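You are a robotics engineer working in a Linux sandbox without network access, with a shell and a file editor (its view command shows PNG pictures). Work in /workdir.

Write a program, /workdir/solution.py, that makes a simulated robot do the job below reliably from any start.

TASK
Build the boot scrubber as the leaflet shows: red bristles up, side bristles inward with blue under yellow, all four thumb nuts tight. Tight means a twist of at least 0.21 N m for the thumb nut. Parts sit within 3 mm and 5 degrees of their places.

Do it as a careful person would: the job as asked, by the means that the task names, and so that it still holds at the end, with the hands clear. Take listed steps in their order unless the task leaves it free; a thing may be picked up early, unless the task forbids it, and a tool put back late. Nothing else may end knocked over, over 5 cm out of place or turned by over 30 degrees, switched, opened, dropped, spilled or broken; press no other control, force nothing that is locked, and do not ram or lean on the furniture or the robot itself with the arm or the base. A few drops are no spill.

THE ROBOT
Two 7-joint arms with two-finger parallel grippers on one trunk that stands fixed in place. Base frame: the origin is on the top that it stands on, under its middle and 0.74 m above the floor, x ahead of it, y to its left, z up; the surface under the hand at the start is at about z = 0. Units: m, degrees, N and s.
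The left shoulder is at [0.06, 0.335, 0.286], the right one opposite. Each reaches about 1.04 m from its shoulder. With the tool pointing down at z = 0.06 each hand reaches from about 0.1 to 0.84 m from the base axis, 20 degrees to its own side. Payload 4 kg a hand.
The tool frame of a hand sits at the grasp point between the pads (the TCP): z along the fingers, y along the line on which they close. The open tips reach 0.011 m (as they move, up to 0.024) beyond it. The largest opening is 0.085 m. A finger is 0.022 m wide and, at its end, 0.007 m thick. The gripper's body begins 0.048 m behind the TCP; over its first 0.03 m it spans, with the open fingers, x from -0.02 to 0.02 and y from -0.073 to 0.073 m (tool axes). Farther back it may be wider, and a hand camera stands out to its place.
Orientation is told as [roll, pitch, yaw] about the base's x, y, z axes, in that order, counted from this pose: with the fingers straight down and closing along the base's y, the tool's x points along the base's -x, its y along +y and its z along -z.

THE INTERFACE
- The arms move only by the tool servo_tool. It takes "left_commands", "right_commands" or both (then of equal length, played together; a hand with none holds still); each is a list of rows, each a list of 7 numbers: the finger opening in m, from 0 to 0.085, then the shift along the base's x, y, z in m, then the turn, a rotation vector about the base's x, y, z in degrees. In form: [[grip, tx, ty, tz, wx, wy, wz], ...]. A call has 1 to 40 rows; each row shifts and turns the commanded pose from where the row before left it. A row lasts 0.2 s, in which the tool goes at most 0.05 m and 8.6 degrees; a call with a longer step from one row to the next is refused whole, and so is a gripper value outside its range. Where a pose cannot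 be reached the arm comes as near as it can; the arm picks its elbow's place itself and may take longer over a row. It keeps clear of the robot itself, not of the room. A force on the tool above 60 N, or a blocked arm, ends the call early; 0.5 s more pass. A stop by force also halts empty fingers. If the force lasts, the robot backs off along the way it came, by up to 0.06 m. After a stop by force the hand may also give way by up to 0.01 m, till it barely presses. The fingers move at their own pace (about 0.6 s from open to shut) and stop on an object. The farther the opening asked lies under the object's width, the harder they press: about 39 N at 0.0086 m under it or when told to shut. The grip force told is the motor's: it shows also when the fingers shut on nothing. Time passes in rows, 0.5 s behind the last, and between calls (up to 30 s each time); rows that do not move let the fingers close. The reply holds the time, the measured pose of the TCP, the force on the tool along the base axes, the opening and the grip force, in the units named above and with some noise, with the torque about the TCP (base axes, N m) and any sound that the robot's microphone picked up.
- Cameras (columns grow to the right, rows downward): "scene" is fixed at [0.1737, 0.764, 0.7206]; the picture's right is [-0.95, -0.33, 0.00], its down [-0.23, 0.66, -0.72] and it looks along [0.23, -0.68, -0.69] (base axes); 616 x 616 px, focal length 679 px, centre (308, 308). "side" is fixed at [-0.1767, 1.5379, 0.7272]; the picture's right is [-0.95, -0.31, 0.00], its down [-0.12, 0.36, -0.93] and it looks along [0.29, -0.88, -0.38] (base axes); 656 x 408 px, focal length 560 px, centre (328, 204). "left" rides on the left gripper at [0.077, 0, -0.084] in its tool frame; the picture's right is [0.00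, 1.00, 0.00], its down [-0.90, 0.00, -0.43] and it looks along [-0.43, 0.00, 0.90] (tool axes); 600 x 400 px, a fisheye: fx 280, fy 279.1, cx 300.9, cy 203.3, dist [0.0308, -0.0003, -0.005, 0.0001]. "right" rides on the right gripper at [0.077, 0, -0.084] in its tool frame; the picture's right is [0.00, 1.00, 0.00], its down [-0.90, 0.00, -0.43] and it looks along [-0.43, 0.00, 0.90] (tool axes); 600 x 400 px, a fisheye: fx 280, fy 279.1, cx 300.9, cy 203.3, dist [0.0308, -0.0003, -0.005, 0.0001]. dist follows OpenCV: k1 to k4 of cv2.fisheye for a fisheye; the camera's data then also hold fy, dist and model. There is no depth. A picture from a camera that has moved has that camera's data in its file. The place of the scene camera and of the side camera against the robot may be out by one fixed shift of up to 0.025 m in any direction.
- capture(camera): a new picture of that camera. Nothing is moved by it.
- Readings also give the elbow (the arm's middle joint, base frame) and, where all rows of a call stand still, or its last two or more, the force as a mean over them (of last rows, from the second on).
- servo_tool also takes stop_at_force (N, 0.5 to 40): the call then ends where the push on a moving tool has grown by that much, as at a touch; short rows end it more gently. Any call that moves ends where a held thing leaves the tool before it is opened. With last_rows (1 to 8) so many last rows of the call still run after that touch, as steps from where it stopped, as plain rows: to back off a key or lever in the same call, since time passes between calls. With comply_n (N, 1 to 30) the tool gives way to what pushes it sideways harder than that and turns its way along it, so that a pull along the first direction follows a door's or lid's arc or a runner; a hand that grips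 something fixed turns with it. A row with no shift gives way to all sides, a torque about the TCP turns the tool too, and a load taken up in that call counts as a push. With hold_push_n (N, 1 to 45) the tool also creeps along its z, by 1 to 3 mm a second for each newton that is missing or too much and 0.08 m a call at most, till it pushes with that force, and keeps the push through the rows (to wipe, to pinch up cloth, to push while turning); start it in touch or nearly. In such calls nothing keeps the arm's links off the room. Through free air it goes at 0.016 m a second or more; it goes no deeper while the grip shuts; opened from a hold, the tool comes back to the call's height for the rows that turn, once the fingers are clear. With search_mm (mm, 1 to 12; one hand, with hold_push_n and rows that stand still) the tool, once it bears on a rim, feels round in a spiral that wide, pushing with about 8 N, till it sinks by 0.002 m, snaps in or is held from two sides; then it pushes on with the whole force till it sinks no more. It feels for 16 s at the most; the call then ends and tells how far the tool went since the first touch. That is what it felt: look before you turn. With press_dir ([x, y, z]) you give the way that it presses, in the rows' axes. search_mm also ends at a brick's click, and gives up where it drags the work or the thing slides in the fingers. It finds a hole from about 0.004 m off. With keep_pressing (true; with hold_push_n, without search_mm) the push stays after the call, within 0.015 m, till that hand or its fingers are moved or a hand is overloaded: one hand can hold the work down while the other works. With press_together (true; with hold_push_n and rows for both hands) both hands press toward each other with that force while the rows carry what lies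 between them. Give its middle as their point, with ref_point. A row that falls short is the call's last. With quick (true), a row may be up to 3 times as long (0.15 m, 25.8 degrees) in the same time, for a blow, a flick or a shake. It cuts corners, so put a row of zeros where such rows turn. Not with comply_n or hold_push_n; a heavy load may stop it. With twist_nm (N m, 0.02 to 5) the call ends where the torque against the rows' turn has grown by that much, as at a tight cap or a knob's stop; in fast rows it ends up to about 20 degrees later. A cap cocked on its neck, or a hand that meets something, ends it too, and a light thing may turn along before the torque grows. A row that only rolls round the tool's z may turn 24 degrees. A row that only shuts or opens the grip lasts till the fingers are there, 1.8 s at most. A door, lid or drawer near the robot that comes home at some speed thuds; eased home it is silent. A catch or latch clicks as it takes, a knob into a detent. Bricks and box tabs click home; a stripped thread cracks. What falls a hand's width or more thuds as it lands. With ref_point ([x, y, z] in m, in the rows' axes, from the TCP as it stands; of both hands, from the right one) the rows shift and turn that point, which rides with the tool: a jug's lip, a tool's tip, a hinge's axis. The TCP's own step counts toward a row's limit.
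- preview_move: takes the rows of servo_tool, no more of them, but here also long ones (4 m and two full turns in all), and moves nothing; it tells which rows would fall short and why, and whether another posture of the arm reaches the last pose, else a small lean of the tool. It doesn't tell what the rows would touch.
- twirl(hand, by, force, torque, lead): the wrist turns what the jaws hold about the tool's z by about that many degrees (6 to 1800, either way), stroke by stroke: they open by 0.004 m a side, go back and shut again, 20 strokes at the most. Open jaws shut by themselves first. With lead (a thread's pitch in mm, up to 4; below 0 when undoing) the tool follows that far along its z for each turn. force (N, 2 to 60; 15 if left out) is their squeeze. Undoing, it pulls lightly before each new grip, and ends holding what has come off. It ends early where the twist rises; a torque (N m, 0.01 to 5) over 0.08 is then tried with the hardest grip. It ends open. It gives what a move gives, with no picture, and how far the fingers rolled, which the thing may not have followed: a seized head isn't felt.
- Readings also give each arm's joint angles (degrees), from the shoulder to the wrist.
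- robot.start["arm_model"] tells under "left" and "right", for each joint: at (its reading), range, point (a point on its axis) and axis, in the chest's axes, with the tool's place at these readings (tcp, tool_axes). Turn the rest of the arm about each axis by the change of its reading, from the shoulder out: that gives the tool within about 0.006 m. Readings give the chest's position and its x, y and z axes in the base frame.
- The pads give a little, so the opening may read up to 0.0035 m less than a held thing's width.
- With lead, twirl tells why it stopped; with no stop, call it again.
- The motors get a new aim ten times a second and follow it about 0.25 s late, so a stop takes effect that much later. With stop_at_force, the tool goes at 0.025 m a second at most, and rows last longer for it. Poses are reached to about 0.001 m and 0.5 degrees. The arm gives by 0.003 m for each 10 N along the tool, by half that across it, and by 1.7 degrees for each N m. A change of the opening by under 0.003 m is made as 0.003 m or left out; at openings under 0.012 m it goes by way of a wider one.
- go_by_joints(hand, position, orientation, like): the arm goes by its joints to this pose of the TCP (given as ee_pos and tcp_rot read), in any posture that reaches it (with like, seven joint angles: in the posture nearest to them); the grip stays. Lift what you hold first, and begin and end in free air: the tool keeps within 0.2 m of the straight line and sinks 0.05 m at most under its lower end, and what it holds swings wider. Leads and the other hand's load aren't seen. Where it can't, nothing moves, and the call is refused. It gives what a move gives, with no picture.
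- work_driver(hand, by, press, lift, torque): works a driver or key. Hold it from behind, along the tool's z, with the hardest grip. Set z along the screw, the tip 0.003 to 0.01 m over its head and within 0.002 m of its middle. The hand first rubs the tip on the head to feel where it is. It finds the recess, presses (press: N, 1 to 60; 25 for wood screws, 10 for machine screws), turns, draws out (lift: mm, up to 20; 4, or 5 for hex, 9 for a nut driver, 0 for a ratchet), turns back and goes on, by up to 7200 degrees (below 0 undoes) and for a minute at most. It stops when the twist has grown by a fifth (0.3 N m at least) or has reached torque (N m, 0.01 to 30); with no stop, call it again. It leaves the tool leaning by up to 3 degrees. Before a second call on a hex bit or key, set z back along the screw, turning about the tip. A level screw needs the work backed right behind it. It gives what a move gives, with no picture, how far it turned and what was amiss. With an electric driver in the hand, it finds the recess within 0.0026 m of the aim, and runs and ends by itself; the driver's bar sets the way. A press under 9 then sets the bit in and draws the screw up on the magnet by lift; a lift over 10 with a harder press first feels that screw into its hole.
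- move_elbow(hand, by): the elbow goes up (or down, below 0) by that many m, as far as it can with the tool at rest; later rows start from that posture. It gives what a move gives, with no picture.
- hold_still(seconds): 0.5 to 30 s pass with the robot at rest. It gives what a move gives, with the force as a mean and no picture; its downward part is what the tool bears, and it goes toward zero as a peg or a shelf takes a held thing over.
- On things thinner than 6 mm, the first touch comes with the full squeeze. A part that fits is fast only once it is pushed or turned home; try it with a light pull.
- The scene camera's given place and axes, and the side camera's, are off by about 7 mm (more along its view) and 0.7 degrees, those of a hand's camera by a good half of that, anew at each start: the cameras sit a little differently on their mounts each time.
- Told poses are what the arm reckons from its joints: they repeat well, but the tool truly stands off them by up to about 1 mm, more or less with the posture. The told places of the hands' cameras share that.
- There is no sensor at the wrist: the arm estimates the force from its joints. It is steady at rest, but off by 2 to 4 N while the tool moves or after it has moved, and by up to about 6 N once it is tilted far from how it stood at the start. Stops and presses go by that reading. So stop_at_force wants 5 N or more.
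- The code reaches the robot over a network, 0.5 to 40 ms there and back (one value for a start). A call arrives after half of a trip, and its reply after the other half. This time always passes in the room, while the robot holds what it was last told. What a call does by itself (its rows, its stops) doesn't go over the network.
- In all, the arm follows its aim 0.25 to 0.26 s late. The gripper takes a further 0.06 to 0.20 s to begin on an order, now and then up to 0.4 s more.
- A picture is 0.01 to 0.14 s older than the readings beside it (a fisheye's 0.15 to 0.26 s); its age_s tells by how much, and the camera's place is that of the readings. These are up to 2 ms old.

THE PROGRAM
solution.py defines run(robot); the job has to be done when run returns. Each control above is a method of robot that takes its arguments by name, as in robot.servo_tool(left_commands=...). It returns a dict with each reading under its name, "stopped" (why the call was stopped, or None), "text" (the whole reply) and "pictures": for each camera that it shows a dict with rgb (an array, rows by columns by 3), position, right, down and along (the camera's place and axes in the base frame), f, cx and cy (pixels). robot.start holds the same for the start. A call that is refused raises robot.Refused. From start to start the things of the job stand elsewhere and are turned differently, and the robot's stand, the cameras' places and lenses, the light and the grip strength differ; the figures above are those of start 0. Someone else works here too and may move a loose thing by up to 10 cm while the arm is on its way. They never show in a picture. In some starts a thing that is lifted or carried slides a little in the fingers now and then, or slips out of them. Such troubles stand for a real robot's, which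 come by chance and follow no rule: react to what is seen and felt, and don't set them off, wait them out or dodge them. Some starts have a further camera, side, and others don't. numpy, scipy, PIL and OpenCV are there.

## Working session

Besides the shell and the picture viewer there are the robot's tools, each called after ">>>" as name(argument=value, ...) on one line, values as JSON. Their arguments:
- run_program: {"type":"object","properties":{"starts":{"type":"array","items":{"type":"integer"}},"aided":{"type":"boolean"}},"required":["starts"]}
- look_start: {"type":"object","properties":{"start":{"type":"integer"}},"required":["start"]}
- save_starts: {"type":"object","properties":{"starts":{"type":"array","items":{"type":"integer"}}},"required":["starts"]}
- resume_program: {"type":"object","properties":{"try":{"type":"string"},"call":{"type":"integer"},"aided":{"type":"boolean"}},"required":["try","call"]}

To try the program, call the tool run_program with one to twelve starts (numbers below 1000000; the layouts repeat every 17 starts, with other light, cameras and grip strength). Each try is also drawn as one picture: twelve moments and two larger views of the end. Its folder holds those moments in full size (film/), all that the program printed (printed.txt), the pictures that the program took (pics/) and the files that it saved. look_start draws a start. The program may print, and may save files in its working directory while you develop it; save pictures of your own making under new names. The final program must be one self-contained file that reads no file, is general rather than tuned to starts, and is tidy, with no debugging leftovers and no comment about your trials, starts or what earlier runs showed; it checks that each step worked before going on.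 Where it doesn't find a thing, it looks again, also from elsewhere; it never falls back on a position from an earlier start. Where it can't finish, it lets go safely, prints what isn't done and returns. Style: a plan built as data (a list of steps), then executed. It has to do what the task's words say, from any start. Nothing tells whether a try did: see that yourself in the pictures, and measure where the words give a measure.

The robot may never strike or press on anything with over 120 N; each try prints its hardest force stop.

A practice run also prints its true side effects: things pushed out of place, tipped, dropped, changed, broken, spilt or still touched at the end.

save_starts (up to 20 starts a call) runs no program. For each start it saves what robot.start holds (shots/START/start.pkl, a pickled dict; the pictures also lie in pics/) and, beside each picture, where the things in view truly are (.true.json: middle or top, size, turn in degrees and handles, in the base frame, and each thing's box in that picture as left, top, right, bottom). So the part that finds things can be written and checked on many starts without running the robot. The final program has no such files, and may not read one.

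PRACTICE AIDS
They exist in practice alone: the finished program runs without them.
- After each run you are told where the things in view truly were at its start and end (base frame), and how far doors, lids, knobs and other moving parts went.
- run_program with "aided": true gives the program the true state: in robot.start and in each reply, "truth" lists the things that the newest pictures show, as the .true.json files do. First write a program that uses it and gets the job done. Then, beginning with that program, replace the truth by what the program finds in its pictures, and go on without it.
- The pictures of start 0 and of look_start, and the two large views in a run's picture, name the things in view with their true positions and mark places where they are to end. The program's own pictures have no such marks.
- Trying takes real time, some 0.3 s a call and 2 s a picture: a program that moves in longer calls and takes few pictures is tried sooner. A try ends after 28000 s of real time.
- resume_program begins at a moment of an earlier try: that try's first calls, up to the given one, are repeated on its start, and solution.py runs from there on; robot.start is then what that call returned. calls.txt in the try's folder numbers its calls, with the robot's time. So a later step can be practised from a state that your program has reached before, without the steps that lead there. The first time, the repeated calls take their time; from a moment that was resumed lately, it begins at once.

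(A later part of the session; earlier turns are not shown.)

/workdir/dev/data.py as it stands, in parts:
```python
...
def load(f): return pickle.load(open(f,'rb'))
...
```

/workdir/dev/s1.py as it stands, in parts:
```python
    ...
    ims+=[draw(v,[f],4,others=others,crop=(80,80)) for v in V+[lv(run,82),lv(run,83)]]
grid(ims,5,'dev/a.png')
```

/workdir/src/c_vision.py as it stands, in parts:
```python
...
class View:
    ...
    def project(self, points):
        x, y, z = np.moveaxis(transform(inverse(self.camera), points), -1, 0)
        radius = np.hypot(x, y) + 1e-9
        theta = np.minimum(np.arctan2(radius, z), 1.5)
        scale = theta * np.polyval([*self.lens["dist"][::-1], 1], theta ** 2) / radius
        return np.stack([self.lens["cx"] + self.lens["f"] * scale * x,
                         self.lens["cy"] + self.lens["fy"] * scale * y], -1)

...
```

```bash
cd /workdir && grep -h UNREACH runs/014_start*/log.txt | cut -c1-400 | awk '{$1="";$2="";$3=""; print}' | sort | uniq -c | sort -rn | head -30
```

```text
      1    UNREACHABLE right from [381.5 256. 53.3] [ 88.3 63.1 12.8 73.5 52.7 51. -120.1] to [ 400. -450. 260.] y180 l0 axis [ 0. 0. -10.] sw 199 span 457 right hand would fall short: row 1 (row 1: the arm would meet the other arm; short by 0.099 m and 0.0 degrees; another posture of the arm reaches the last pose)
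      1    UNREACHABLE right from [215.5 59.3 214.8] [ 74.4 20.3 8.2 99.6 -3. 60.4 -74.8] to [ 52.4 54.6 122.2] y-65 l15 axis [-1.1 2.4 -9.7] sw 210 span 345 right hand would fall short: row 19, 20 (row 19: the arm would meet the robot's body; short by 0.01 m and 7.0 degrees; no clear posture reaches the last pose from here; it does with the tool turned by [-6.0, 13.0, 4.0] degr
      1    UNREACHABLE right from [213.3 55.6 215. ] [ 75.3 19.7 9.6 100.5 -3.7 60.1 -74. ] to [ 55.3 47.9 119.8] y-65 l0 axis [ 0. 0. -10.] sw 204 span 409 right hand would fall short: row 17, 18 (row 17: the arm would meet the robot's body; short by 0.01 m and 7.0 degrees; no clear posture reaches the last pose from here; it does with the tool turned by [-6.0, 14.0, 0.0] degre
      1    UNREACHABLE right from [202.8 62.2 216.3] [ 50.7 22.6 -26.6 98.7 11.4 61.6 67.7] to [ 54.3 50. 121.9] y-65 l15 axis [ 1.1 -2.3 -9.7] sw 200 span 479 right hand would fall short: row 9 (row 9: the arm would meet the robot's body; short by 0.013 m and 0.0 degrees; no clear posture reaches the last pose from here; it does with the tool turned by [-6.0, 13.0, -4.0] degrees
      1    UNREACHABLE right from [ 405. -387.9 216.4] [ -5. 11.6 5.5 111.7 -1.3 56.5 80.3] to [227.3 113.2 161.1] y28 l39 axis [ 3.3 -5.4 -7.7] sw 304 span 631 right hand would fall short: row 23, 24 (row 23: the arm would meet the other arm; short by 0.007 m and 2.0 degrees; no clear posture reaches the last pose from here; it does with the tool turned by [5.0, 12.0, -6.0] d
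      1    UNREACHABLE right from [ 404.8 -401.3 215.3] [ 15.2 12.9 33. 112. -8.5 57.2 -67. ] to [218. 108.4 161.3] y28 l41 axis [ 0.9 -6.5 -7.5] sw 310 span 667 right hand would fall short: row 15 (row 15: the arm would meet the other arm; short by 0.006 m and 2.0 degrees; no clear posture reaches the last pose from here; it does with the tool turned by [6.0, 11.0, -9.0] degre
      1    UNREACHABLE right from [ 404.8 -387.7 215.4] [-13.9 12.2 -5. 111.2 1.4 56.8 77.4] to [327.7 244.8 117.7] y-0 l40 axis [ 6.4 -0.1 -7.7] sw 277 span 590 right hand would fall short: row 22 (row 22: the arm would meet the other arm; short by 0.024 m and 4.0 degrees; no clear posture reaches the last pose from here; it does with the tool turned by [0.0, 15.0, 0.0] degree
      1    UNREACHABLE right from [ 404.7 -388. 215. ] [ -2.2 11.9 9. 111.6 -2.1 56.8 81.1] to [ 59.8 27.5 119.7] y-65 l12 axis [ 1.9 0.9 -9.8] sw 195 span 367 right hand would fall short: row 19, 20 (row 19: the arm would meet the robot's body; short by 0.032 m and 3.0 degrees; no clear posture reaches the last pose from here)
      1    UNREACHABLE right from [ 400.5 -412.7 215.4] [ 4.8 11.9 22.2 112.2 -5.2 56.6 -71.2] to [324.4 244.8 116.2] y180 l50 axis [ 7.6 -0.1 -6.5] sw 93 span 583 right hand would fall short: row 22, 23 (row 22: the arm would meet the other arm; short by 0.032 m and 5.0 degrees; no clear posture reaches the last pose from here; it does with the tool turned by [10.0, 0.0, 11.0] d
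      1    UNREACHABLE right from [ 399.9 -450.8 259.4] [-13.5 9.9 7.1 104.8 -1.1 65. 21. ] to [324.4 244.8 116.2] y-0 l50 axis [ 7.6 -0.1 -6.5] sw 273 span 583 right hand would fall short: row 27, 28, 29, 30 (row 27: the arm would meet the other arm; short by 0.018 m and 5.0 degrees; no clear posture reaches the last pose from here; it does with the tool turned by [0.0, 15.0,
      1    UNREACHABLE right from [ 399.7 -448.8 259.2] [ -2.2 10.3 20.5 104.9 -3.9 65.7 24.3] to [ 60.8 36.5 122.3] y115 l15 axis [-1.1 2.4 -9.7] sw 31 span 329 right hand would fall short: row 20, 21 (row 20: the arm would meet the robot's body; short by 0.012 m and 1.0 degrees; no clear posture reaches the last pose from here; it does with the tool turned by [-14.0, 5.0, 3.0] d
      1    UNREACHABLE right from [ 399.6 -412.7 215.6] [ 15.5 13. 35.6 112.2 -8.8 57.6 -66.5] to [218. 108.4 161.3] y-152 l41 axis [ 0.9 -6.5 -7.5] sw 130 span 667 right hand would fall short: row 22 (row 22: the arm would meet the other arm; short by 0.009 m and 2.0 degrees; no clear posture reaches the last pose from here; it does with the tool turned by [14.0, 5.0, -3.0] deg
      1    UNREACHABLE right from [ 399.4 -450.6 260.5] [ 16.1 11.6 43.5 105.5 -9. 66.3 30.7] to [227.3 113.2 161.1] y-152 l39 axis [ 3.3 -5.4 -7.7] sw 124 span 631 right hand would fall short: row 20 (row 20: the arm would meet the other arm; short by 0.028 m and 2.0 degrees; no clear posture reaches the last pose from here; it does with the tool turned by [13.0, 7.0, 0.0] degre
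      1    UNREACHABLE right from [ 399.2 -413.7 215.2] [ 19. 13.5 40.3 112.5 -10.2 57.6 -64.9] to [ 59.8 38.6 120.2] y-65 l0 axis [ 0. 0. -10.] sw 205 span 400 right hand would fall short: row 26, 27, 28 (row 26: the arm would meet the robot's body; short by 0.007 m and 2.0 degrees; no clear posture reaches the last pose from here; it does with the tool turned by [-6.0, 14.0, 0.
      1    UNREACHABLE left from [400.7 449. 259.7] [129.7 -11.5 147.2 104.9 6.8 65.9 15.2] to [365.3 2.9 198.5] y-0 l15 axis [-2.6 0. -9.7] sw 41 span 551 left hand would fall short: row 26 (row 26: joint 1 at its end (1 is at the shoulder); short by 0.018 m and 8.0 degrees; another posture of the arm reaches the last pose)
      1    UNREACHABLE left from [400.6 450.2 259.8] [122.9 -12.4 138.9 105.1 8.8 66. 12.7] to [368.4 7.7 198.5] y-0 l15 axis [-2.6 0. -9.7] sw 40 span 550 left hand would fall short: row 26 (row 26: joint 1 at its end (1 is at the shoulder); short by 0.017 m and 6.0 degrees; another posture of the arm reaches the last pose)
      1    UNREACHABLE left from [400.3 450.2 260. ] [127.6 -11.5 144.9 105.1 7.3 65.7 14.4] to [365.1 2.8 198.5] y-0 l15 axis [-2.6 0. -9.7] sw 41 span 551 left hand would fall short: row 26 (row 26: joint 1 at its end (1 is at the shoulder); short by 0.019 m and 8.0 degrees; another posture of the arm reaches the last pose)
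      1    UNREACHABLE left from [400.2 450.9 260.7] [ 8.3 10.9 33.8 105. -6.8 66.1 27.7] to [ 52.4 54.6 122.2] y115 l15 axis [-1.1 2.4 -9.7] sw 201 span 379 left hand would fall short: row 19, 20 (row 19: the arm would meet the robot's body; short by 0.011 m and 1.0 degrees; no clear posture reaches the last pose from here; it does with the tool turned by [-14.0, 5.0, 3.0] degre
      1    UNREACHABLE left from [400.2 450.7 259.5] [129.1 -11.3 146.9 105.2 6.8 65.5 15.6] to [365.2 2.8 198.5] y-0 l15 axis [-2.6 0. -9.7] sw 41 span 551 left hand would fall short: row 26 (row 26: joint 1 at its end (1 is at the shoulder); short by 0.018 m and 7.0 degrees; another posture of the arm reaches the last pose)
      1    UNREACHABLE left from [400.2 449.4 258.9] [123.6 -12.2 139.6 105.4 8.7 65.7 12.8] to [368.2 7.8 198.5] y-0 l15 axis [-2.6 0. -9.7] sw 40 span 550 left hand would fall short: row 26 (row 26: joint 1 at its end (1 is at the shoulder); short by 0.017 m and 7.0 degrees; another posture of the arm reaches the last pose)
      1    UNREACHABLE left from [400.1 450.2 259.3] [128.3 -11.5 145.8 105.1 7.1 65.7 15.1] to [365.2 2.9 198.5] y-0 l15 axis [-2.6 0. -9.7] sw 41 span 551 left hand would fall short: row 26 (row 26: joint 1 at its end (1 is at the shoulder); short by 0.018 m and 7.0 degrees; another posture of the arm reaches the last pose)
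      1    UNREACHABLE left from [400.1 449.9 258.7] [123. -12.2 139.1 105.6 8.6 65.5 13.1] to [368.4 7.6 198.5] y-0 l15 axis [-2.6 0. -9.7] sw 40 span 550 left hand would fall short: row 26 (row 26: joint 1 at its end (1 is at the shoulder); short by 0.017 m and 7.0 degrees; another posture of the arm reaches the last pose)
      1    UNREACHABLE left from [400. 449.8 259.2] [123.7 -11.9 140.2 105.5 8.3 65.6 13.5] to [368.4 7.7 198.5] y-0 l15 axis [-2.6 0. -9.7] sw 40 span 550 left hand would fall short: row 26 (row 26: joint 1 at its end (1 is at the shoulder); short by 0.017 m and 6.0 degrees; another posture of the arm reaches the last pose)
      1    UNREACHABLE left from [400. 449.5 260.2] [127.2 -11.4 144.4 105.3 7.3 65.7 14.8] to [365.1 2.7 198.5] y-0 l15 axis [-2.6 0. -9.7] sw 41 span 551 left hand would fall short: row 26 (row 26: joint 1 at its end (1 is at the shoulder); short by 0.018 m and 7.0 degrees; another posture of the arm reaches the last pose)
      1    UNREACHABLE left from [399.9 450.2 259.6] [123.1 -12.1 139.4 105.4 8.5 65.7 13.5] to [368.5 7.7 198.5] y-0 l15 axis [-2.6 0. -9.7] sw 40 span 550 left hand would fall short: row 26 (row 26: joint 1 at its end (1 is at the shoulder); short by 0.016 m and 6.0 degrees; another posture of the arm reaches the last pose)
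      1    UNREACHABLE left from [399.9 449.5 259.9] [128.6 -11.4 146.1 105.2 7. 65.8 15.2] to [365.1 2.9 198.5] y-0 l15 axis [-2.6 0. -9.7] sw 41 span 551 left hand would fall short: row 26 (row 26: joint 1 at its end (1 is at the shoulder); short by 0.018 m and 7.0 degrees; another posture of the arm reaches the last pose)
      1    UNREACHABLE left from [399.8 449.6 259.9] [124. -11.7 140.7 105.6 7.9 65.5 14.1] to [368.5 7.7 198.5] y-0 l15 axis [-2.6 0. -9.7] sw 40 span 550 left hand would fall short: row 26 (row 26: joint 1 at its end (1 is at the shoulder); short by 0.016 m and 7.0 degrees; another posture of the arm reaches the last pose)
      1    UNREACHABLE left from [399.8 449.2 260.1] [127.5 -11.4 145. 105.3 6.9 65.6 15.1] to [365.1 2.7 198.5] y-0 l15 axis [-2.6 0. -9.7] sw 41 span 551 left hand would fall short: row 26 (row 26: joint 1 at its end (1 is at the shoulder); short by 0.017 m and 7.0 degrees; another posture of the arm reaches the last pose)
      1    UNREACHABLE left from [399.7 450. 259.7] [127.5 -11.6 145.3 105.1 6.7 65.8 15.6] to [365.2 2.7 198.5] y-0 l15 axis [-2.6 0. -9.7] sw 41 span 551 left hand would fall short: row 26 (row 26: joint 1 at its end (1 is at the shoulder); short by 0.018 m and 7.0 degrees; another posture of the arm reaches the last pose)
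      1    UNREACHABLE left from [399.7 449.6 260.3] [123.4 -12.1 139. 105.3 9.1 65.9 12.7] to [368.2 7.8 198.5] y-0 l15 axis [-2.6 0. -9.7] sw 40 span 550 left hand would fall short: row 26 (row 26: joint 1 at its end (1 is at the shoulder); short by 0.018 m and 7.0 degrees; another posture of the arm reaches the last pose)
```

```bash
cd /workdir && ls shots | head -50 | tr '\n' ' '; python3 - <<'E'
import pickle,os,numpy as np
np.set_printoptions(precision=0,suppress=True,linewidth=200)
for s in range(17):
    p=f'/workdir/shots/{s}/start.pkl'
    if not os.path.exists(p): continue
    d=pickle.load(open(p,'rb'))
    print(s,np.array(d['left_ee_pos'])*1000,np.array(d['left_joint angles']),np.array(d['right_ee_pos'])*1000,np.array(d['right_joint angles']), list(d['pictures']))
for j in d['arm_model']['left']['joints'] if 'joints' in d['arm_model']['left'] else d['arm_model']['left'].items(): print(j)
E
```

```text
0 1 10 11 12 13 14 15 16 2 3 4 5 6 7 8 9 0 [444. 484. 294.] [   3.   17.   34.   92.  -10.   75. -148.] [376.  -8. 256.] [ 44.  22.  -2.  89.   1.  69. 134.] ['scene', 'right', 'left', 'side']
1 [440. 319. 265.] [-50.  35. -83.  99.  36.  79. 140.] [ 447. -108.  296.] [  8.  23. -33.  84.  13.  77. 139.] ['scene', 'right', 'left', 'side']
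2 [408. 426. 309.] [   9.    8.   29.   98.   -4.   75. -160.] [376.  18. 325.] [ 50.  22.   4.  76.  -2.  82. 134.] ['scene', 'right', 'left', 'side']
3 [447. 310. 333.] [-48.  32. -84.  88.  32.  89. 144.] [456. -58. 253.] [ 20.  28. -22.  82.  11.  72. 136.] ['scene', 'right', 'left', 'side']
4 [440. 447. 295.] [   6.   14.   30.   94.   -7.   74. -155.] [376. -12. 268.] [ 43.  21.  -3.  88.   1.  71. 134.] ['scene', 'right', 'left', 'side']
5 [502. 377. 308.] [  30.   25.   56.   85.  -21.   82. -154.] [376.  -2. 290.] [ 45.  21.  -2.  83.   1.  75. 134.] ['scene', 'right', 'left', 'side']
6 [528. 499. 270.] [   8.   32.   49.   79.  -24.   80. -140.] [376.   8. 308.] [ 47.  21.   1.  80.  -0.  79. 134.] ['scene', 'right', 'left', 'side']
7 [473. 436. 243.] [  26.   27.   59.   96.  -24.   71. -141.] [375. -26. 327.] [ 41.  18.  -4.  81.   1.  81. 135.] ['scene', 'right', 'left', 'side']
8 [415. 351. 281.] [116. -40.  80. 104.  40.  85. 138.] [376.   3. 263.] [ 45.  23.  -2.  86.   1.  71. 133.] ['scene', 'right', 'left', 'side']
9 [476. 473. 324.] [  10.   21.   44.   83.  -14.   82. -147.] [376.  17. 323.] [ 49.  22.   2.  76.  -1.  82. 133.] ['scene', 'right', 'left', 'side']
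10 [482. 534. 256.] [  -1.   27.   38.   86.  -17.   73. -139.] [376.  24. 273.] [ 47.  24.  -2.  82.   1.  74. 131.] ['scene', 'right', 'left', 'side']
11 [444. 443. 261.] [  32.   26.   71.   99.  -25.   73. -136.] [373. -53. 335.] [ 32.  15. -13.  84.   3.  81. 135.] ['scene', 'right', 'left', 'side']
12 [468. 442. 258.] [  26.   26.   61.   95.  -24.   73. -140.] [452. -81. 308.] [ 18.  24. -23.  78.   9.  80. 140.] ['scene', 'right', 'left', 'side']
13 [428. 474. 339.] [  10.   13.   41.   88.   -9.   82. -149.] [375. -34. 318.] [ 40.  17.  -4.  84.   1.  79. 136.] ['scene', 'right', 'left', 'side']
14 [452. 571. 259.] [ -12.   24.   30.   87.  -12.   72. -137.] [375.  26. 283.] [ 48.  24.   0.  80.   0.  76. 132.] ['scene', 'right', 'left', 'side']
15 [451. 436. 252.] [  32.   27.   69.  100.  -26.   72. -137.] [376.  -2. 267.] [ 45.  22.  -2.  87.   1.  71. 134.] ['scene', 'right', 'left', 'side']
16 [482. 468. 255.] [  14.   25.   48.   92.  -19.   72. -143.] [377.   8. 312.] [ 48.  21.   2.  79.  -1.  80. 134.] ['scene', 'right', 'left', 'side']
('at', [13.81, 25.24, 47.56, 91.52, -19.33, 71.83, -142.85])
('range', [[-175.0, 175.0], [-126.0, 126.0], [-175.0, 175.0], [2.0, 145.0], [-175.0, 175.0], [-117.0, 117.0], [-175.0, 175.0]])
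('point', [[0.06, 0.33, -0.1283], [0.0613, 0.3352, 0.0], [0.1499, 0.32, 0.1903], [0.2402, 0.2934, 0.3786], [0.4012, 0.4077, 0.3117], [0.4815, 0.4683, 0.2786], [0.4817, 0.4683, 0.1112]])
('axis', [[0.0, 0.0, -1.0], [0.2387, 0.9711, 0.0], [0.4141, -0.1018, 0.9045], [-0.4872, 0.8146, 0.3147], [0.7576, 0.5735, -0.3116], [-0.6035, 0.7974, 0.0002], [0.0001, 0.0003, -1.0]])
('slides', [False, False, False, False, False, False, False])
('tcp', [0.4817, 0.4683, -0.0309])
('tool_axes', [[-1.0, 0.0004, -0.0001], [0.0004, 1.0, 0.0003], [0.0001, 0.0003, -1.0]])
```

```bash
cd /workdir && cat dev/v.py | head -80
```

```text
import glob,pickle,time,os,numpy as np,cv2
exec(''.join(open('/workdir/src/'+f).read() for f in ('a_geometry.py','b_shapes.py','c_vision.py','d_arm.py','e_scene.py','f_job.py')))
from dev.data import *
np.set_printoptions(precision=2,suppress=True,linewidth=200)
KINDS = {'red bottom brush': RED, 'mud bar': BAR, 'blue side brush': BLUE, 'yellow side brush': YELLOW, 'clamp rail': RAIL, 'thumb nut': NUT, 'boot scrubber base': BASE, 'leaflet': LEAFLET}
def from_truth(t):
    k = KINDS[t['name']]; c = np.array(t['centre'])*1000
    P = shift(c[0], c[1], c[2]-{RED:19.6,BAR:22,BLUE:16,YELLOW:16,RAIL:6,NUT:8,BASE:71,LEAFLET:140}[k]) @ spin(z=t['yaw'])
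    if abs(P[2,3])<1: P[2,3]=0
    if k in (BLUE, YELLOW): P = P @ spin(z=-90) @ shift(y=-11)
    if k in (RAIL, BASE): P = P @ spin(z=90)
    if k is LEAFLET: P = P @ spin(z=90) @ shift(x=-82) @ LEAFLET_SLOPE
    th = Thing(k, P); th.t = t
    return th
class FakeRobot:
    def __init__(s,r): s.start=r
class Run:
    def __init__(s,d):
        s.d=d; s.arms={}
    def view(s,f):
        d=load(f); h=d['hand']
        if h not in s.arms: s.arms[h]=Arm(FakeRobot(d['reading']),h)
        a=s.arms[h]; a.reading=d['reading']; v=View(d['picture'],a); v.truth=[from_truth(t) for t in d['truth']]; v.f=f; v.tag=d['tag']; return v
    def views(s,tag): return [s.view(f) for f in files(tag,s.d)]
    def calib(s,verbose=False):
        V=s.views('base'); s.base={}
        for h in s.arms:
            vs=[v for v in V if v.arm.name==h]; b=[t for v in vs for t in v.truth if t.kind is BASE][0]
            f=calibrate(s.arms[h],b,vs); s.base[h]=f
            if verbose:
                per=np.array([as_vector(inverse(f.pose)@fit(f,[v],ON_TABLE,by_colour=()).pose)[[0,1,2,5]] for v in vs])
                print(s.d[-7:],h,'mount',as_vector(s.arms[h].mount),'base',as_vector(inverse(b.pose)@f.pose)[[0,1,2,5]],'m %.2f'%f.match,'per view',np.abs(per).max(0))
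        return s
RUNS=[f'runs/009_start{s}' for s in (1,2)]+[f'runs/010_start{s}' for s in range(4,16)]
def draw(v,things,scale=3,coarse=False,others=(),crop=None):
    im=cv2.resize(v.lens['rgb'],None,fx=scale,fy=scale,interpolation=cv2.INTER_CUBIC).copy(); U=[]
    for t in things:
        P=edge_points(t,v,others,coarse)[0]; U.append(v.project(P))
        for u in U[-1]: cv2.circle(im,(int((u[0]+.5)*scale*16-8),int((u[1]+.5)*scale*16-8)),16,(255,0,255) if t.kind.colour!='red' else (0,255,255),-1,cv2.LINE_AA,4)
    if crop:
        U=np.vstack(U); c=(U.min(0)+U.max(0))/2; x0=int(np.clip(c[0]-crop[0]/2,0,600-crop[0])); y0=int(np.clip(c[1]-crop[1]/2,0,400-crop[1])); im=im[y0*scale:(y0+crop[1])*scale,x0*scale:(x0+crop[0])*scale]
    return im
```

```bash
cd /workdir && cat > dev/show.py <<'E'
from dev.w import *
import sys
def crop(v,p,w=200,h=150,scale=2):
    u=v.project(np.array([p],float))[0]; x0=int(np.clip(u[0]-w/2,0,600-w)); y0=int(np.clip(u[1]-h/2,0,400-h))
    im=cv2.resize(v.lens['rgb'][y0:y0+h,x0:x0+w],None,fx=scale,fy=scale,interpolation=cv2.INTER_CUBIC).copy()
    return im
def sheet(cases,name='dev/a.png',w=200,h=130):
    rows=[]
    for run,n,p in cases:
        ims=[crop(lv(run,n+k),p,w,h) for k in range(3)]
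        cv2.putText(ims[0],f'{run[-7:]} v{n}',(4,16),0,.55,(255,255,0),2)
        rows.append(np.hstack(ims))
    cv2.imwrite(name,np.vstack(rows)[:,:,::-1])
E
python3 - <<'E'
from dev.show import *
R='014_start'
sheet([(R+'39',117,(275,149,16)),(R+'42',81,(378,-79,12)),(R+'47',47,(278,-55,63)),(R+'48',17,(490,133,50)),(R+'49',32,(200,1,18))],'dev/a.png')
sheet([(R+'48',129,(304,-75,19)),(R+'50',37,(224,45,33)),(R+'49',125,(308,-93,12))],'dev/b.png')
E
python3 dev/dsum.py runs/014_start{34,36,38} | cut -c1-240
```

```text
== runs/014_start34
OK   red brush 1, brist 165 D | v17-19 ['[408 246 0] m0.92 err [-0.6 -0 -0.3] tilt 0/0'] T [([0.409, 0.246, 0.02], -90.0, 0)]
OK   the mud bar        170 D | v38-40 ['[ 431 -115 0] m0.72 err [-1.1 -0.4 0.3] tilt 0/0'] T [([0.432, -0.115, 0.022], -113.0, 0)]
OK   blue brush 2        blocked | 
FAIL yellow brush 2     192 D noroom noroom noroom noroom noroom noroom noroom noroom noroom noroom noroom | v67-69 ['[292 190 6] m0.89 err [-1.5 0.1 1.1] tilt 3/3'] T [([0.297, 0.18, 0.021], -76.0, 3)]
== runs/014_start36
OK   red brush 2, brist  moved | v22-24 ['[470 282 0] m0.85 err [-0.4 0.1 -0.4] tilt 0/0'] T [([0.47, 0.282, 0.02], -91.0, 0)]
OK   red brush 3, brist 195 D laid laid | v32-34 ['[446 232 39] m0.95 err [-1 0.7 -1 ] tilt 180/180'] T [([0.447, 0.231, 0.02], -66.0, 180)]
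FAIL the mud bar        200 D noroom noroom noroom noroom noroom noroom noroom noroom noroom noroom noroom | v52-54 ['[540 -7 35] m0.73 err [136.3 104.6 12.3] tilt 92/0'] T [([0.403, -0.134, 0.022], -86.0, 0)]
OK   blue brush 2       189 blocked blocked blocked blocked blocked D unreach unreach unreach unreach | v107-109 ['[ 223 -145 -0] m0.95 err [ 0.4 -0.2 -0 ] tilt 0/0'] T [([0.223, -0.134, 0.016], 89.0, 0)]
OK   rail 1             105 D | v144-146 ['[ 246 -285 -0] m0.95 err [-0.5 0.2 -0.1] tilt 0/0'] T [([0.247, -0.285, 0.006], -84.0, 0)]
OK   w on thumb nut 2   186 D laid | v164-166 [] T [([0.396, -0.068, 0.023], -160.0, 58)]
FAIL w on thumb nut 3   188 D unreach laid noroom noroom noroom noroom noroom noroom noroom noroom noroom | v178-180 ['[158 200 16] m0.87 err [-1.5 -0 0.1] tilt 180/180'] T [([0.16, 0.2, 0.008], 16.0, 180), ([0.396, -0.068, 0.023], -
FAIL w on thumb nut 4    noroom noroom noroom noroom noroom noroom noroom noroom noroom noroom noroom nor | 
== runs/014_start38
OK   red brush 1, brist 195 D | v17-19 ['[ 402 -192 39] m0.98 err [-0.4 -1.3 -0.6] tilt 180/180'] T [([0.402, -0.191, 0.02], 89.0, 180)]
OK   red brush 2, brist 154 D noclose | v27-29 ['[344 79 22] m0.74 err [ 0.1 -1.1 1.8] tilt 1/0'] T [([0.344, 0.08, 0.04], -86.0, 0)]
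FAIL red brush 3, brist  noroom noroom noroom noroom noroom noroom noroom noroom noroom noroom noroom nor | 
FAIL the mud bar         noroom noroom noroom noroom noroom noroom noroom noroom noroom noroom noroom nor | 
FAIL blue brush 1       190 D blocked blocked blocked blocked blocked blocked blocked blocked blocked blocke | v110-112 ['[309 0 42] m0.85 err [ 0.1 -1.2 0.1] tilt 57/123'] T [([0.172, 0.232, 0.016], -94.0, 0), ([0.31, -0.018, 0.041], 
```

View /workdir/dev/a.png

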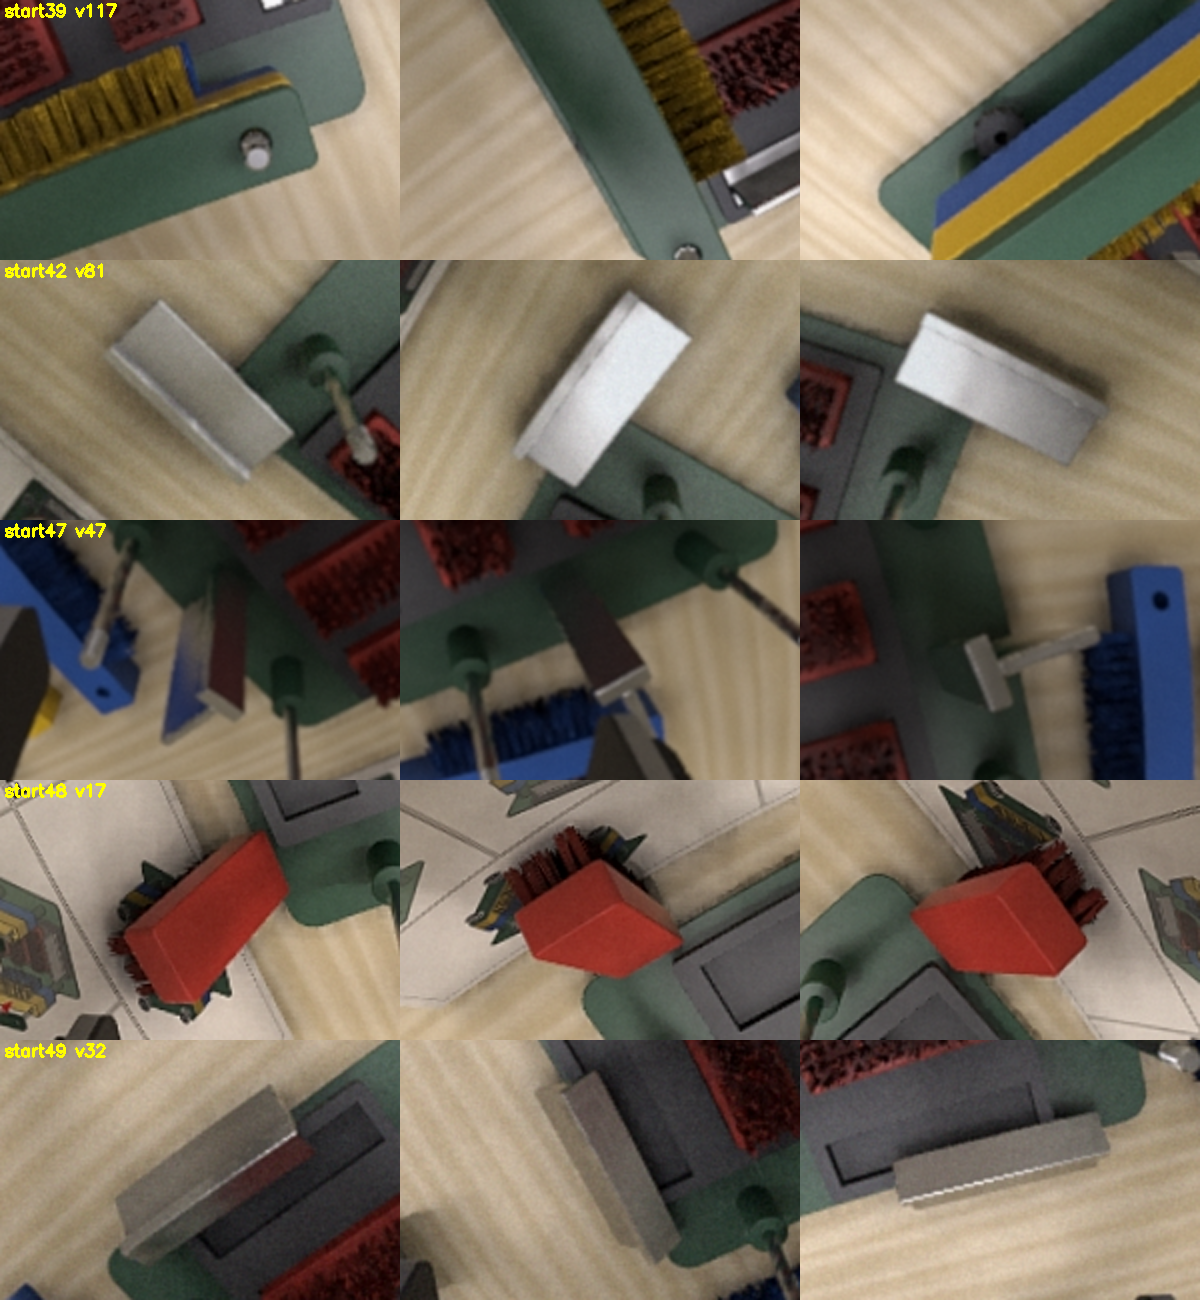

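View /workdir/dev/b.png

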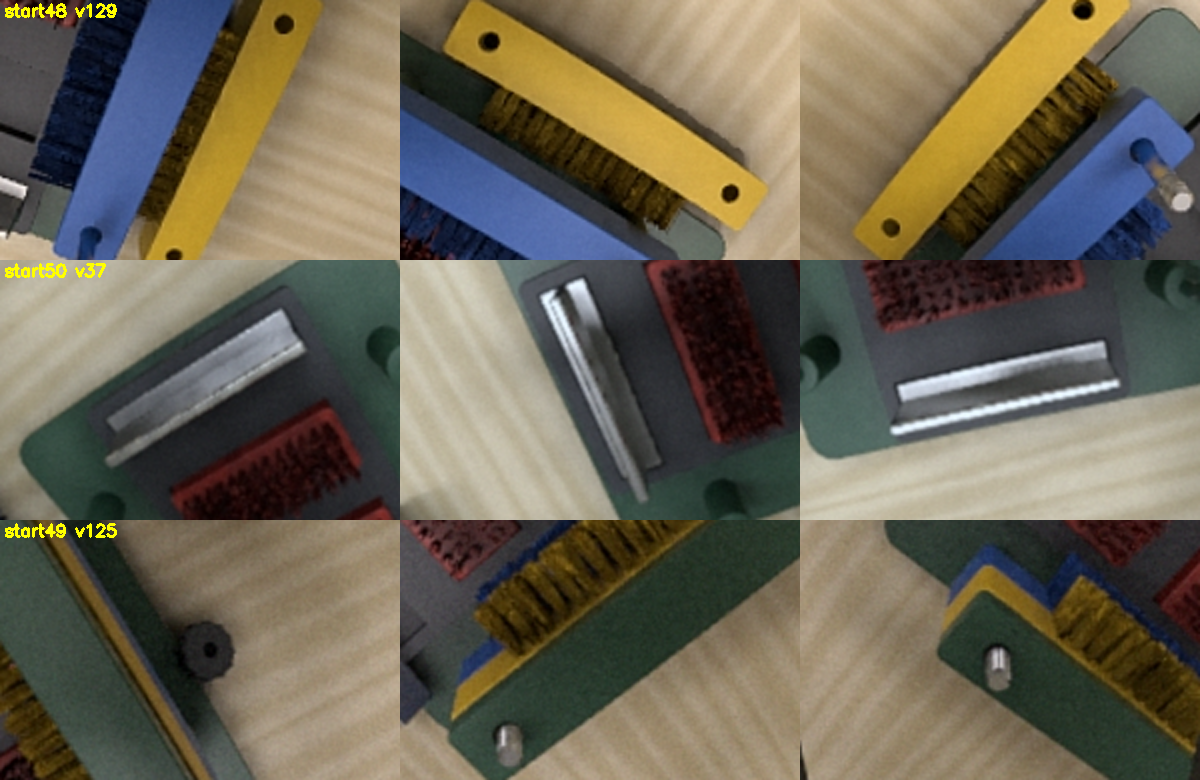

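```bash
cd /workdir && python3 - <<'E'
from dev.show import *
R='014_start'
sheet([(R+'42',81,(531,-136,13)),(R+'36',52,(540,-7,35)),(R+'36',52,(403,-134,22)),(R+'38',110,(310,-18,41)),(R+'38',17,(402,-191,20))],'dev/a.png')
E
awk '/STEP fit blue brush 2/{f=1} f{print}' runs/014_start36/log.txt | head -14 | cut -c1-230; awk '/STEP fit blue brush 2/{f=1} f{print}' runs/014_start34/log.txt | head -8 | cut -c1-230;  awk '/STEP fit blue brush 1/{f=1} f{print}' runs/014_start38/log.txt | sed -n 6,14p | cut -c1-230; awk '/STEP fit yellow brush 2/{f=1} f{print}' runs/014_start50/log.txt | head -16 | cut -c1-230
```

```text
[1972 321 t826.7] STEP fit blue brush 2
[1973 322 t826.7]   move left [ 224. -129.    0.] yaw 179 rest (0, 0, 0) grasp [-36.  11.  29.] lean 0/0 op 62 goal [318. 144.  48.] eff 1.1 0.3 room 6.6 8.2
[1993 322 t839.2]     refit blue brush v90 m 1.00 sup 1/1 d 1.6 err [ -0.6 -21.7   0.4] tilt 0/0
[1999 322 t842.6]     feel hit [-0.2  0.8 16.8] F [-1.4  1.3  1.8] w 62.9  
fit blue brush 2: something is in the fingers' way
[2034 324 t859.4]   move left [ 223. -130.    0.] yaw 179 rest (0, 0, 0) grasp [-35.  11.  30.] lean 8/8 op 62 goal [318. 144.  48.] eff 1.6 1.2 room 5.6 8.2
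[2048 324 t868.7]     refit blue brush v94 m 0.99 sup 1/1 d 0.3 err [ -0.5 -21.6   0.1] tilt 0/0
[2053 324 t872.1]     feel hit [ 0.4 -0.1 17.5] F [-1.8  0.8  2.2] w 62.0  
fit blue brush 2: something is in the fingers' way
[2081 326 t885.9]   move left [ 222. -131.    0.] yaw 179 rest (0, 0, 0) grasp [-36.  11.  29.] lean 0/0 op 62 goal [318. 144.  48.] eff 1.2 0.3 room 6.4 8.2
[2093 326 t893.7]     refit blue brush v98 m 1.00 sup 1/1 d 0.3 err [ -0.6 -22.2   0.2] tilt 0/0
[2097 326 t897.1]     feel hit [ 0.1  0.2 17.3] F [-0.7  0.2  3.9] w 62.4  
fit blue brush 2: something is in the fingers' way
[2126 327 t911.4]   move left [ 222. -131.    0.] yaw 179 rest (0, 0, 0) grasp [-34.  11.  31.] lean 15/15 op 62 goal [318. 144.  48.] eff 2.3 1.9 room 4.9 8.3
[800 59 t386.7] STEP fit blue brush 2
[800 60 t386.7]   move right [199. 225.   0.] yaw -176 rest (0, 0, 0) grasp [12. 11. 29.] lean 0/0 op 76 goal [301. 138.  48.] eff 2.4 1.3 room 7.5 10.8
[809 60 t391.6]     refit blue brush v51 m 0.99 sup 1/1 d 1.7 err [ 0.5 -0.6  0.3] tilt 0/0
[815 60 t395.2]     feel hit [-0.5  5.  15.2] F [ 0.4 -2.2  2.6] w 76.8  
fit blue brush 2: something is in the fingers' way
[854 60 t417.3]   move right [203. 255.   1.] yaw -169 rest (0, 0, 0) grasp [ 0. 11. 29.] lean 0/0 op 76 goal [301. 138.  48.] eff 3.1 1.4 room 8.8 8.2
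[870 60 t427.6]     refit blue brush v55 m 1.00 sup 1/1 d 1.5 err [0.3 0.2 0.4] tilt 0/0
[878 60 t432.1]     refit blue brush v56 m 1.00 sup 1/1 d 0.3 err [ 0.2 -0.1  0.3] tilt 0/0
fit blue brush 1: dropped on purpose
[2671 532 t1080.6]   recognise blue brush T v110-112 ['[309.   0.  42.] m0.85 err [ 0.1 -1.2  0.1] tilt 57/123'] TRUE [([0.172, 0.232, 0.016], -94.0, 0), ([0.31, -0.018, 0.041], -82.0, 123)]
[2680 535 t1080.6]   move left [309.   0.  42.] yaw -171 rest (-90, 0, 0) grasp [ 35. -14.  16.] lean 33/50 op 56 goal [391. 271.  21.] eff 3.6 5.3 room 4.1 3.4
[2719 535 t1117.2]     refit blue brush v113 m 0.95 sup 1/1 d 0.5 err [ 0.1 -0.7  0.1] tilt 57/123
[2725 535 t1120.5]     feel hit [-0.2  1.6 22.3] F [-0.2  1.4  2. ] w 56.7  
fit blue brush 1: something is in the fingers' way
[2757 538 t1136.0]   move left [310.   0.  42.] yaw -171 rest (-90, 0, 0) grasp [ 33. -15.  16.] lean 34/52 op 56 goal [391. 271.  21.] eff 3.7 5.4 room 4.0 3.4
[2769 538 t1145.8]     refit blue brush v117 m 0.92 sup 1/1 d 0.6 err [ 0.3 -0.5  0.1] tilt 57/124
[2774 538 t1149.1]     feel hit [-1.1  2.9 20.6] F [-1.4  0.3  1.3] w 56.7  
[1764 217 t761.1] STEP fit yellow brush 2
[1790 236 t761.1]   move left [ 305. -129.   -0.] yaw 2 rest (0, 0, 0) grasp [ 0. 11. 38.] lean 22/0 op 62 goal [334. 136.  80.] eff 6.5 0.4 room 6.7 19.8
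[1818 237 t783.6]     refit yellow brush v93 m 0.98 sup 1/1 d 1.6 err [ 0.1  1.2 -0.1] tilt 0/0
[1826 237 t788.0]     refit yellow brush v94 m 1.00 sup 1/1 d 0.5 err [-0.3  1.6 -0.1] tilt 0/0
[1832 237 t792.1]     take 52 got 36.4
fit yellow brush 2: the fingers didn't close on the yellow brush
[1884 255 t808.8]   move left [ 305. -121.   -0.] yaw 2 rest (0, 0, 0) grasp [-37.  11.  39.] lean 23/8 op 62 goal [334. 138.  80.] eff 5.8 1.1 room 2.9 19.5
[1920 255 t836.4]     refit yellow brush v98 m 1.00 sup 1/1 d 0.8 err [ 0.4  0.3 -0.3] tilt 0/0
[1929 255 t840.8]     refit yellow brush v99 m 1.00 sup 1/1 d 0.2 err [ 0.5  0.5 -0.2] tilt 0/0
[1935 255 t844.9]     take 52 got 35.3
fit yellow brush 2: the fingers didn't close on the yellow brush
fit yellow brush 2: there is no room to take the yellow brush
fit yellow brush 2: there is no room to take the yellow brush
fit yellow brush 2: there is no room to take the yellow brush
fit yellow brush 2: there is no room to take the yellow brush
fit yellow brush 2: there is no room to take the yellow brush
```

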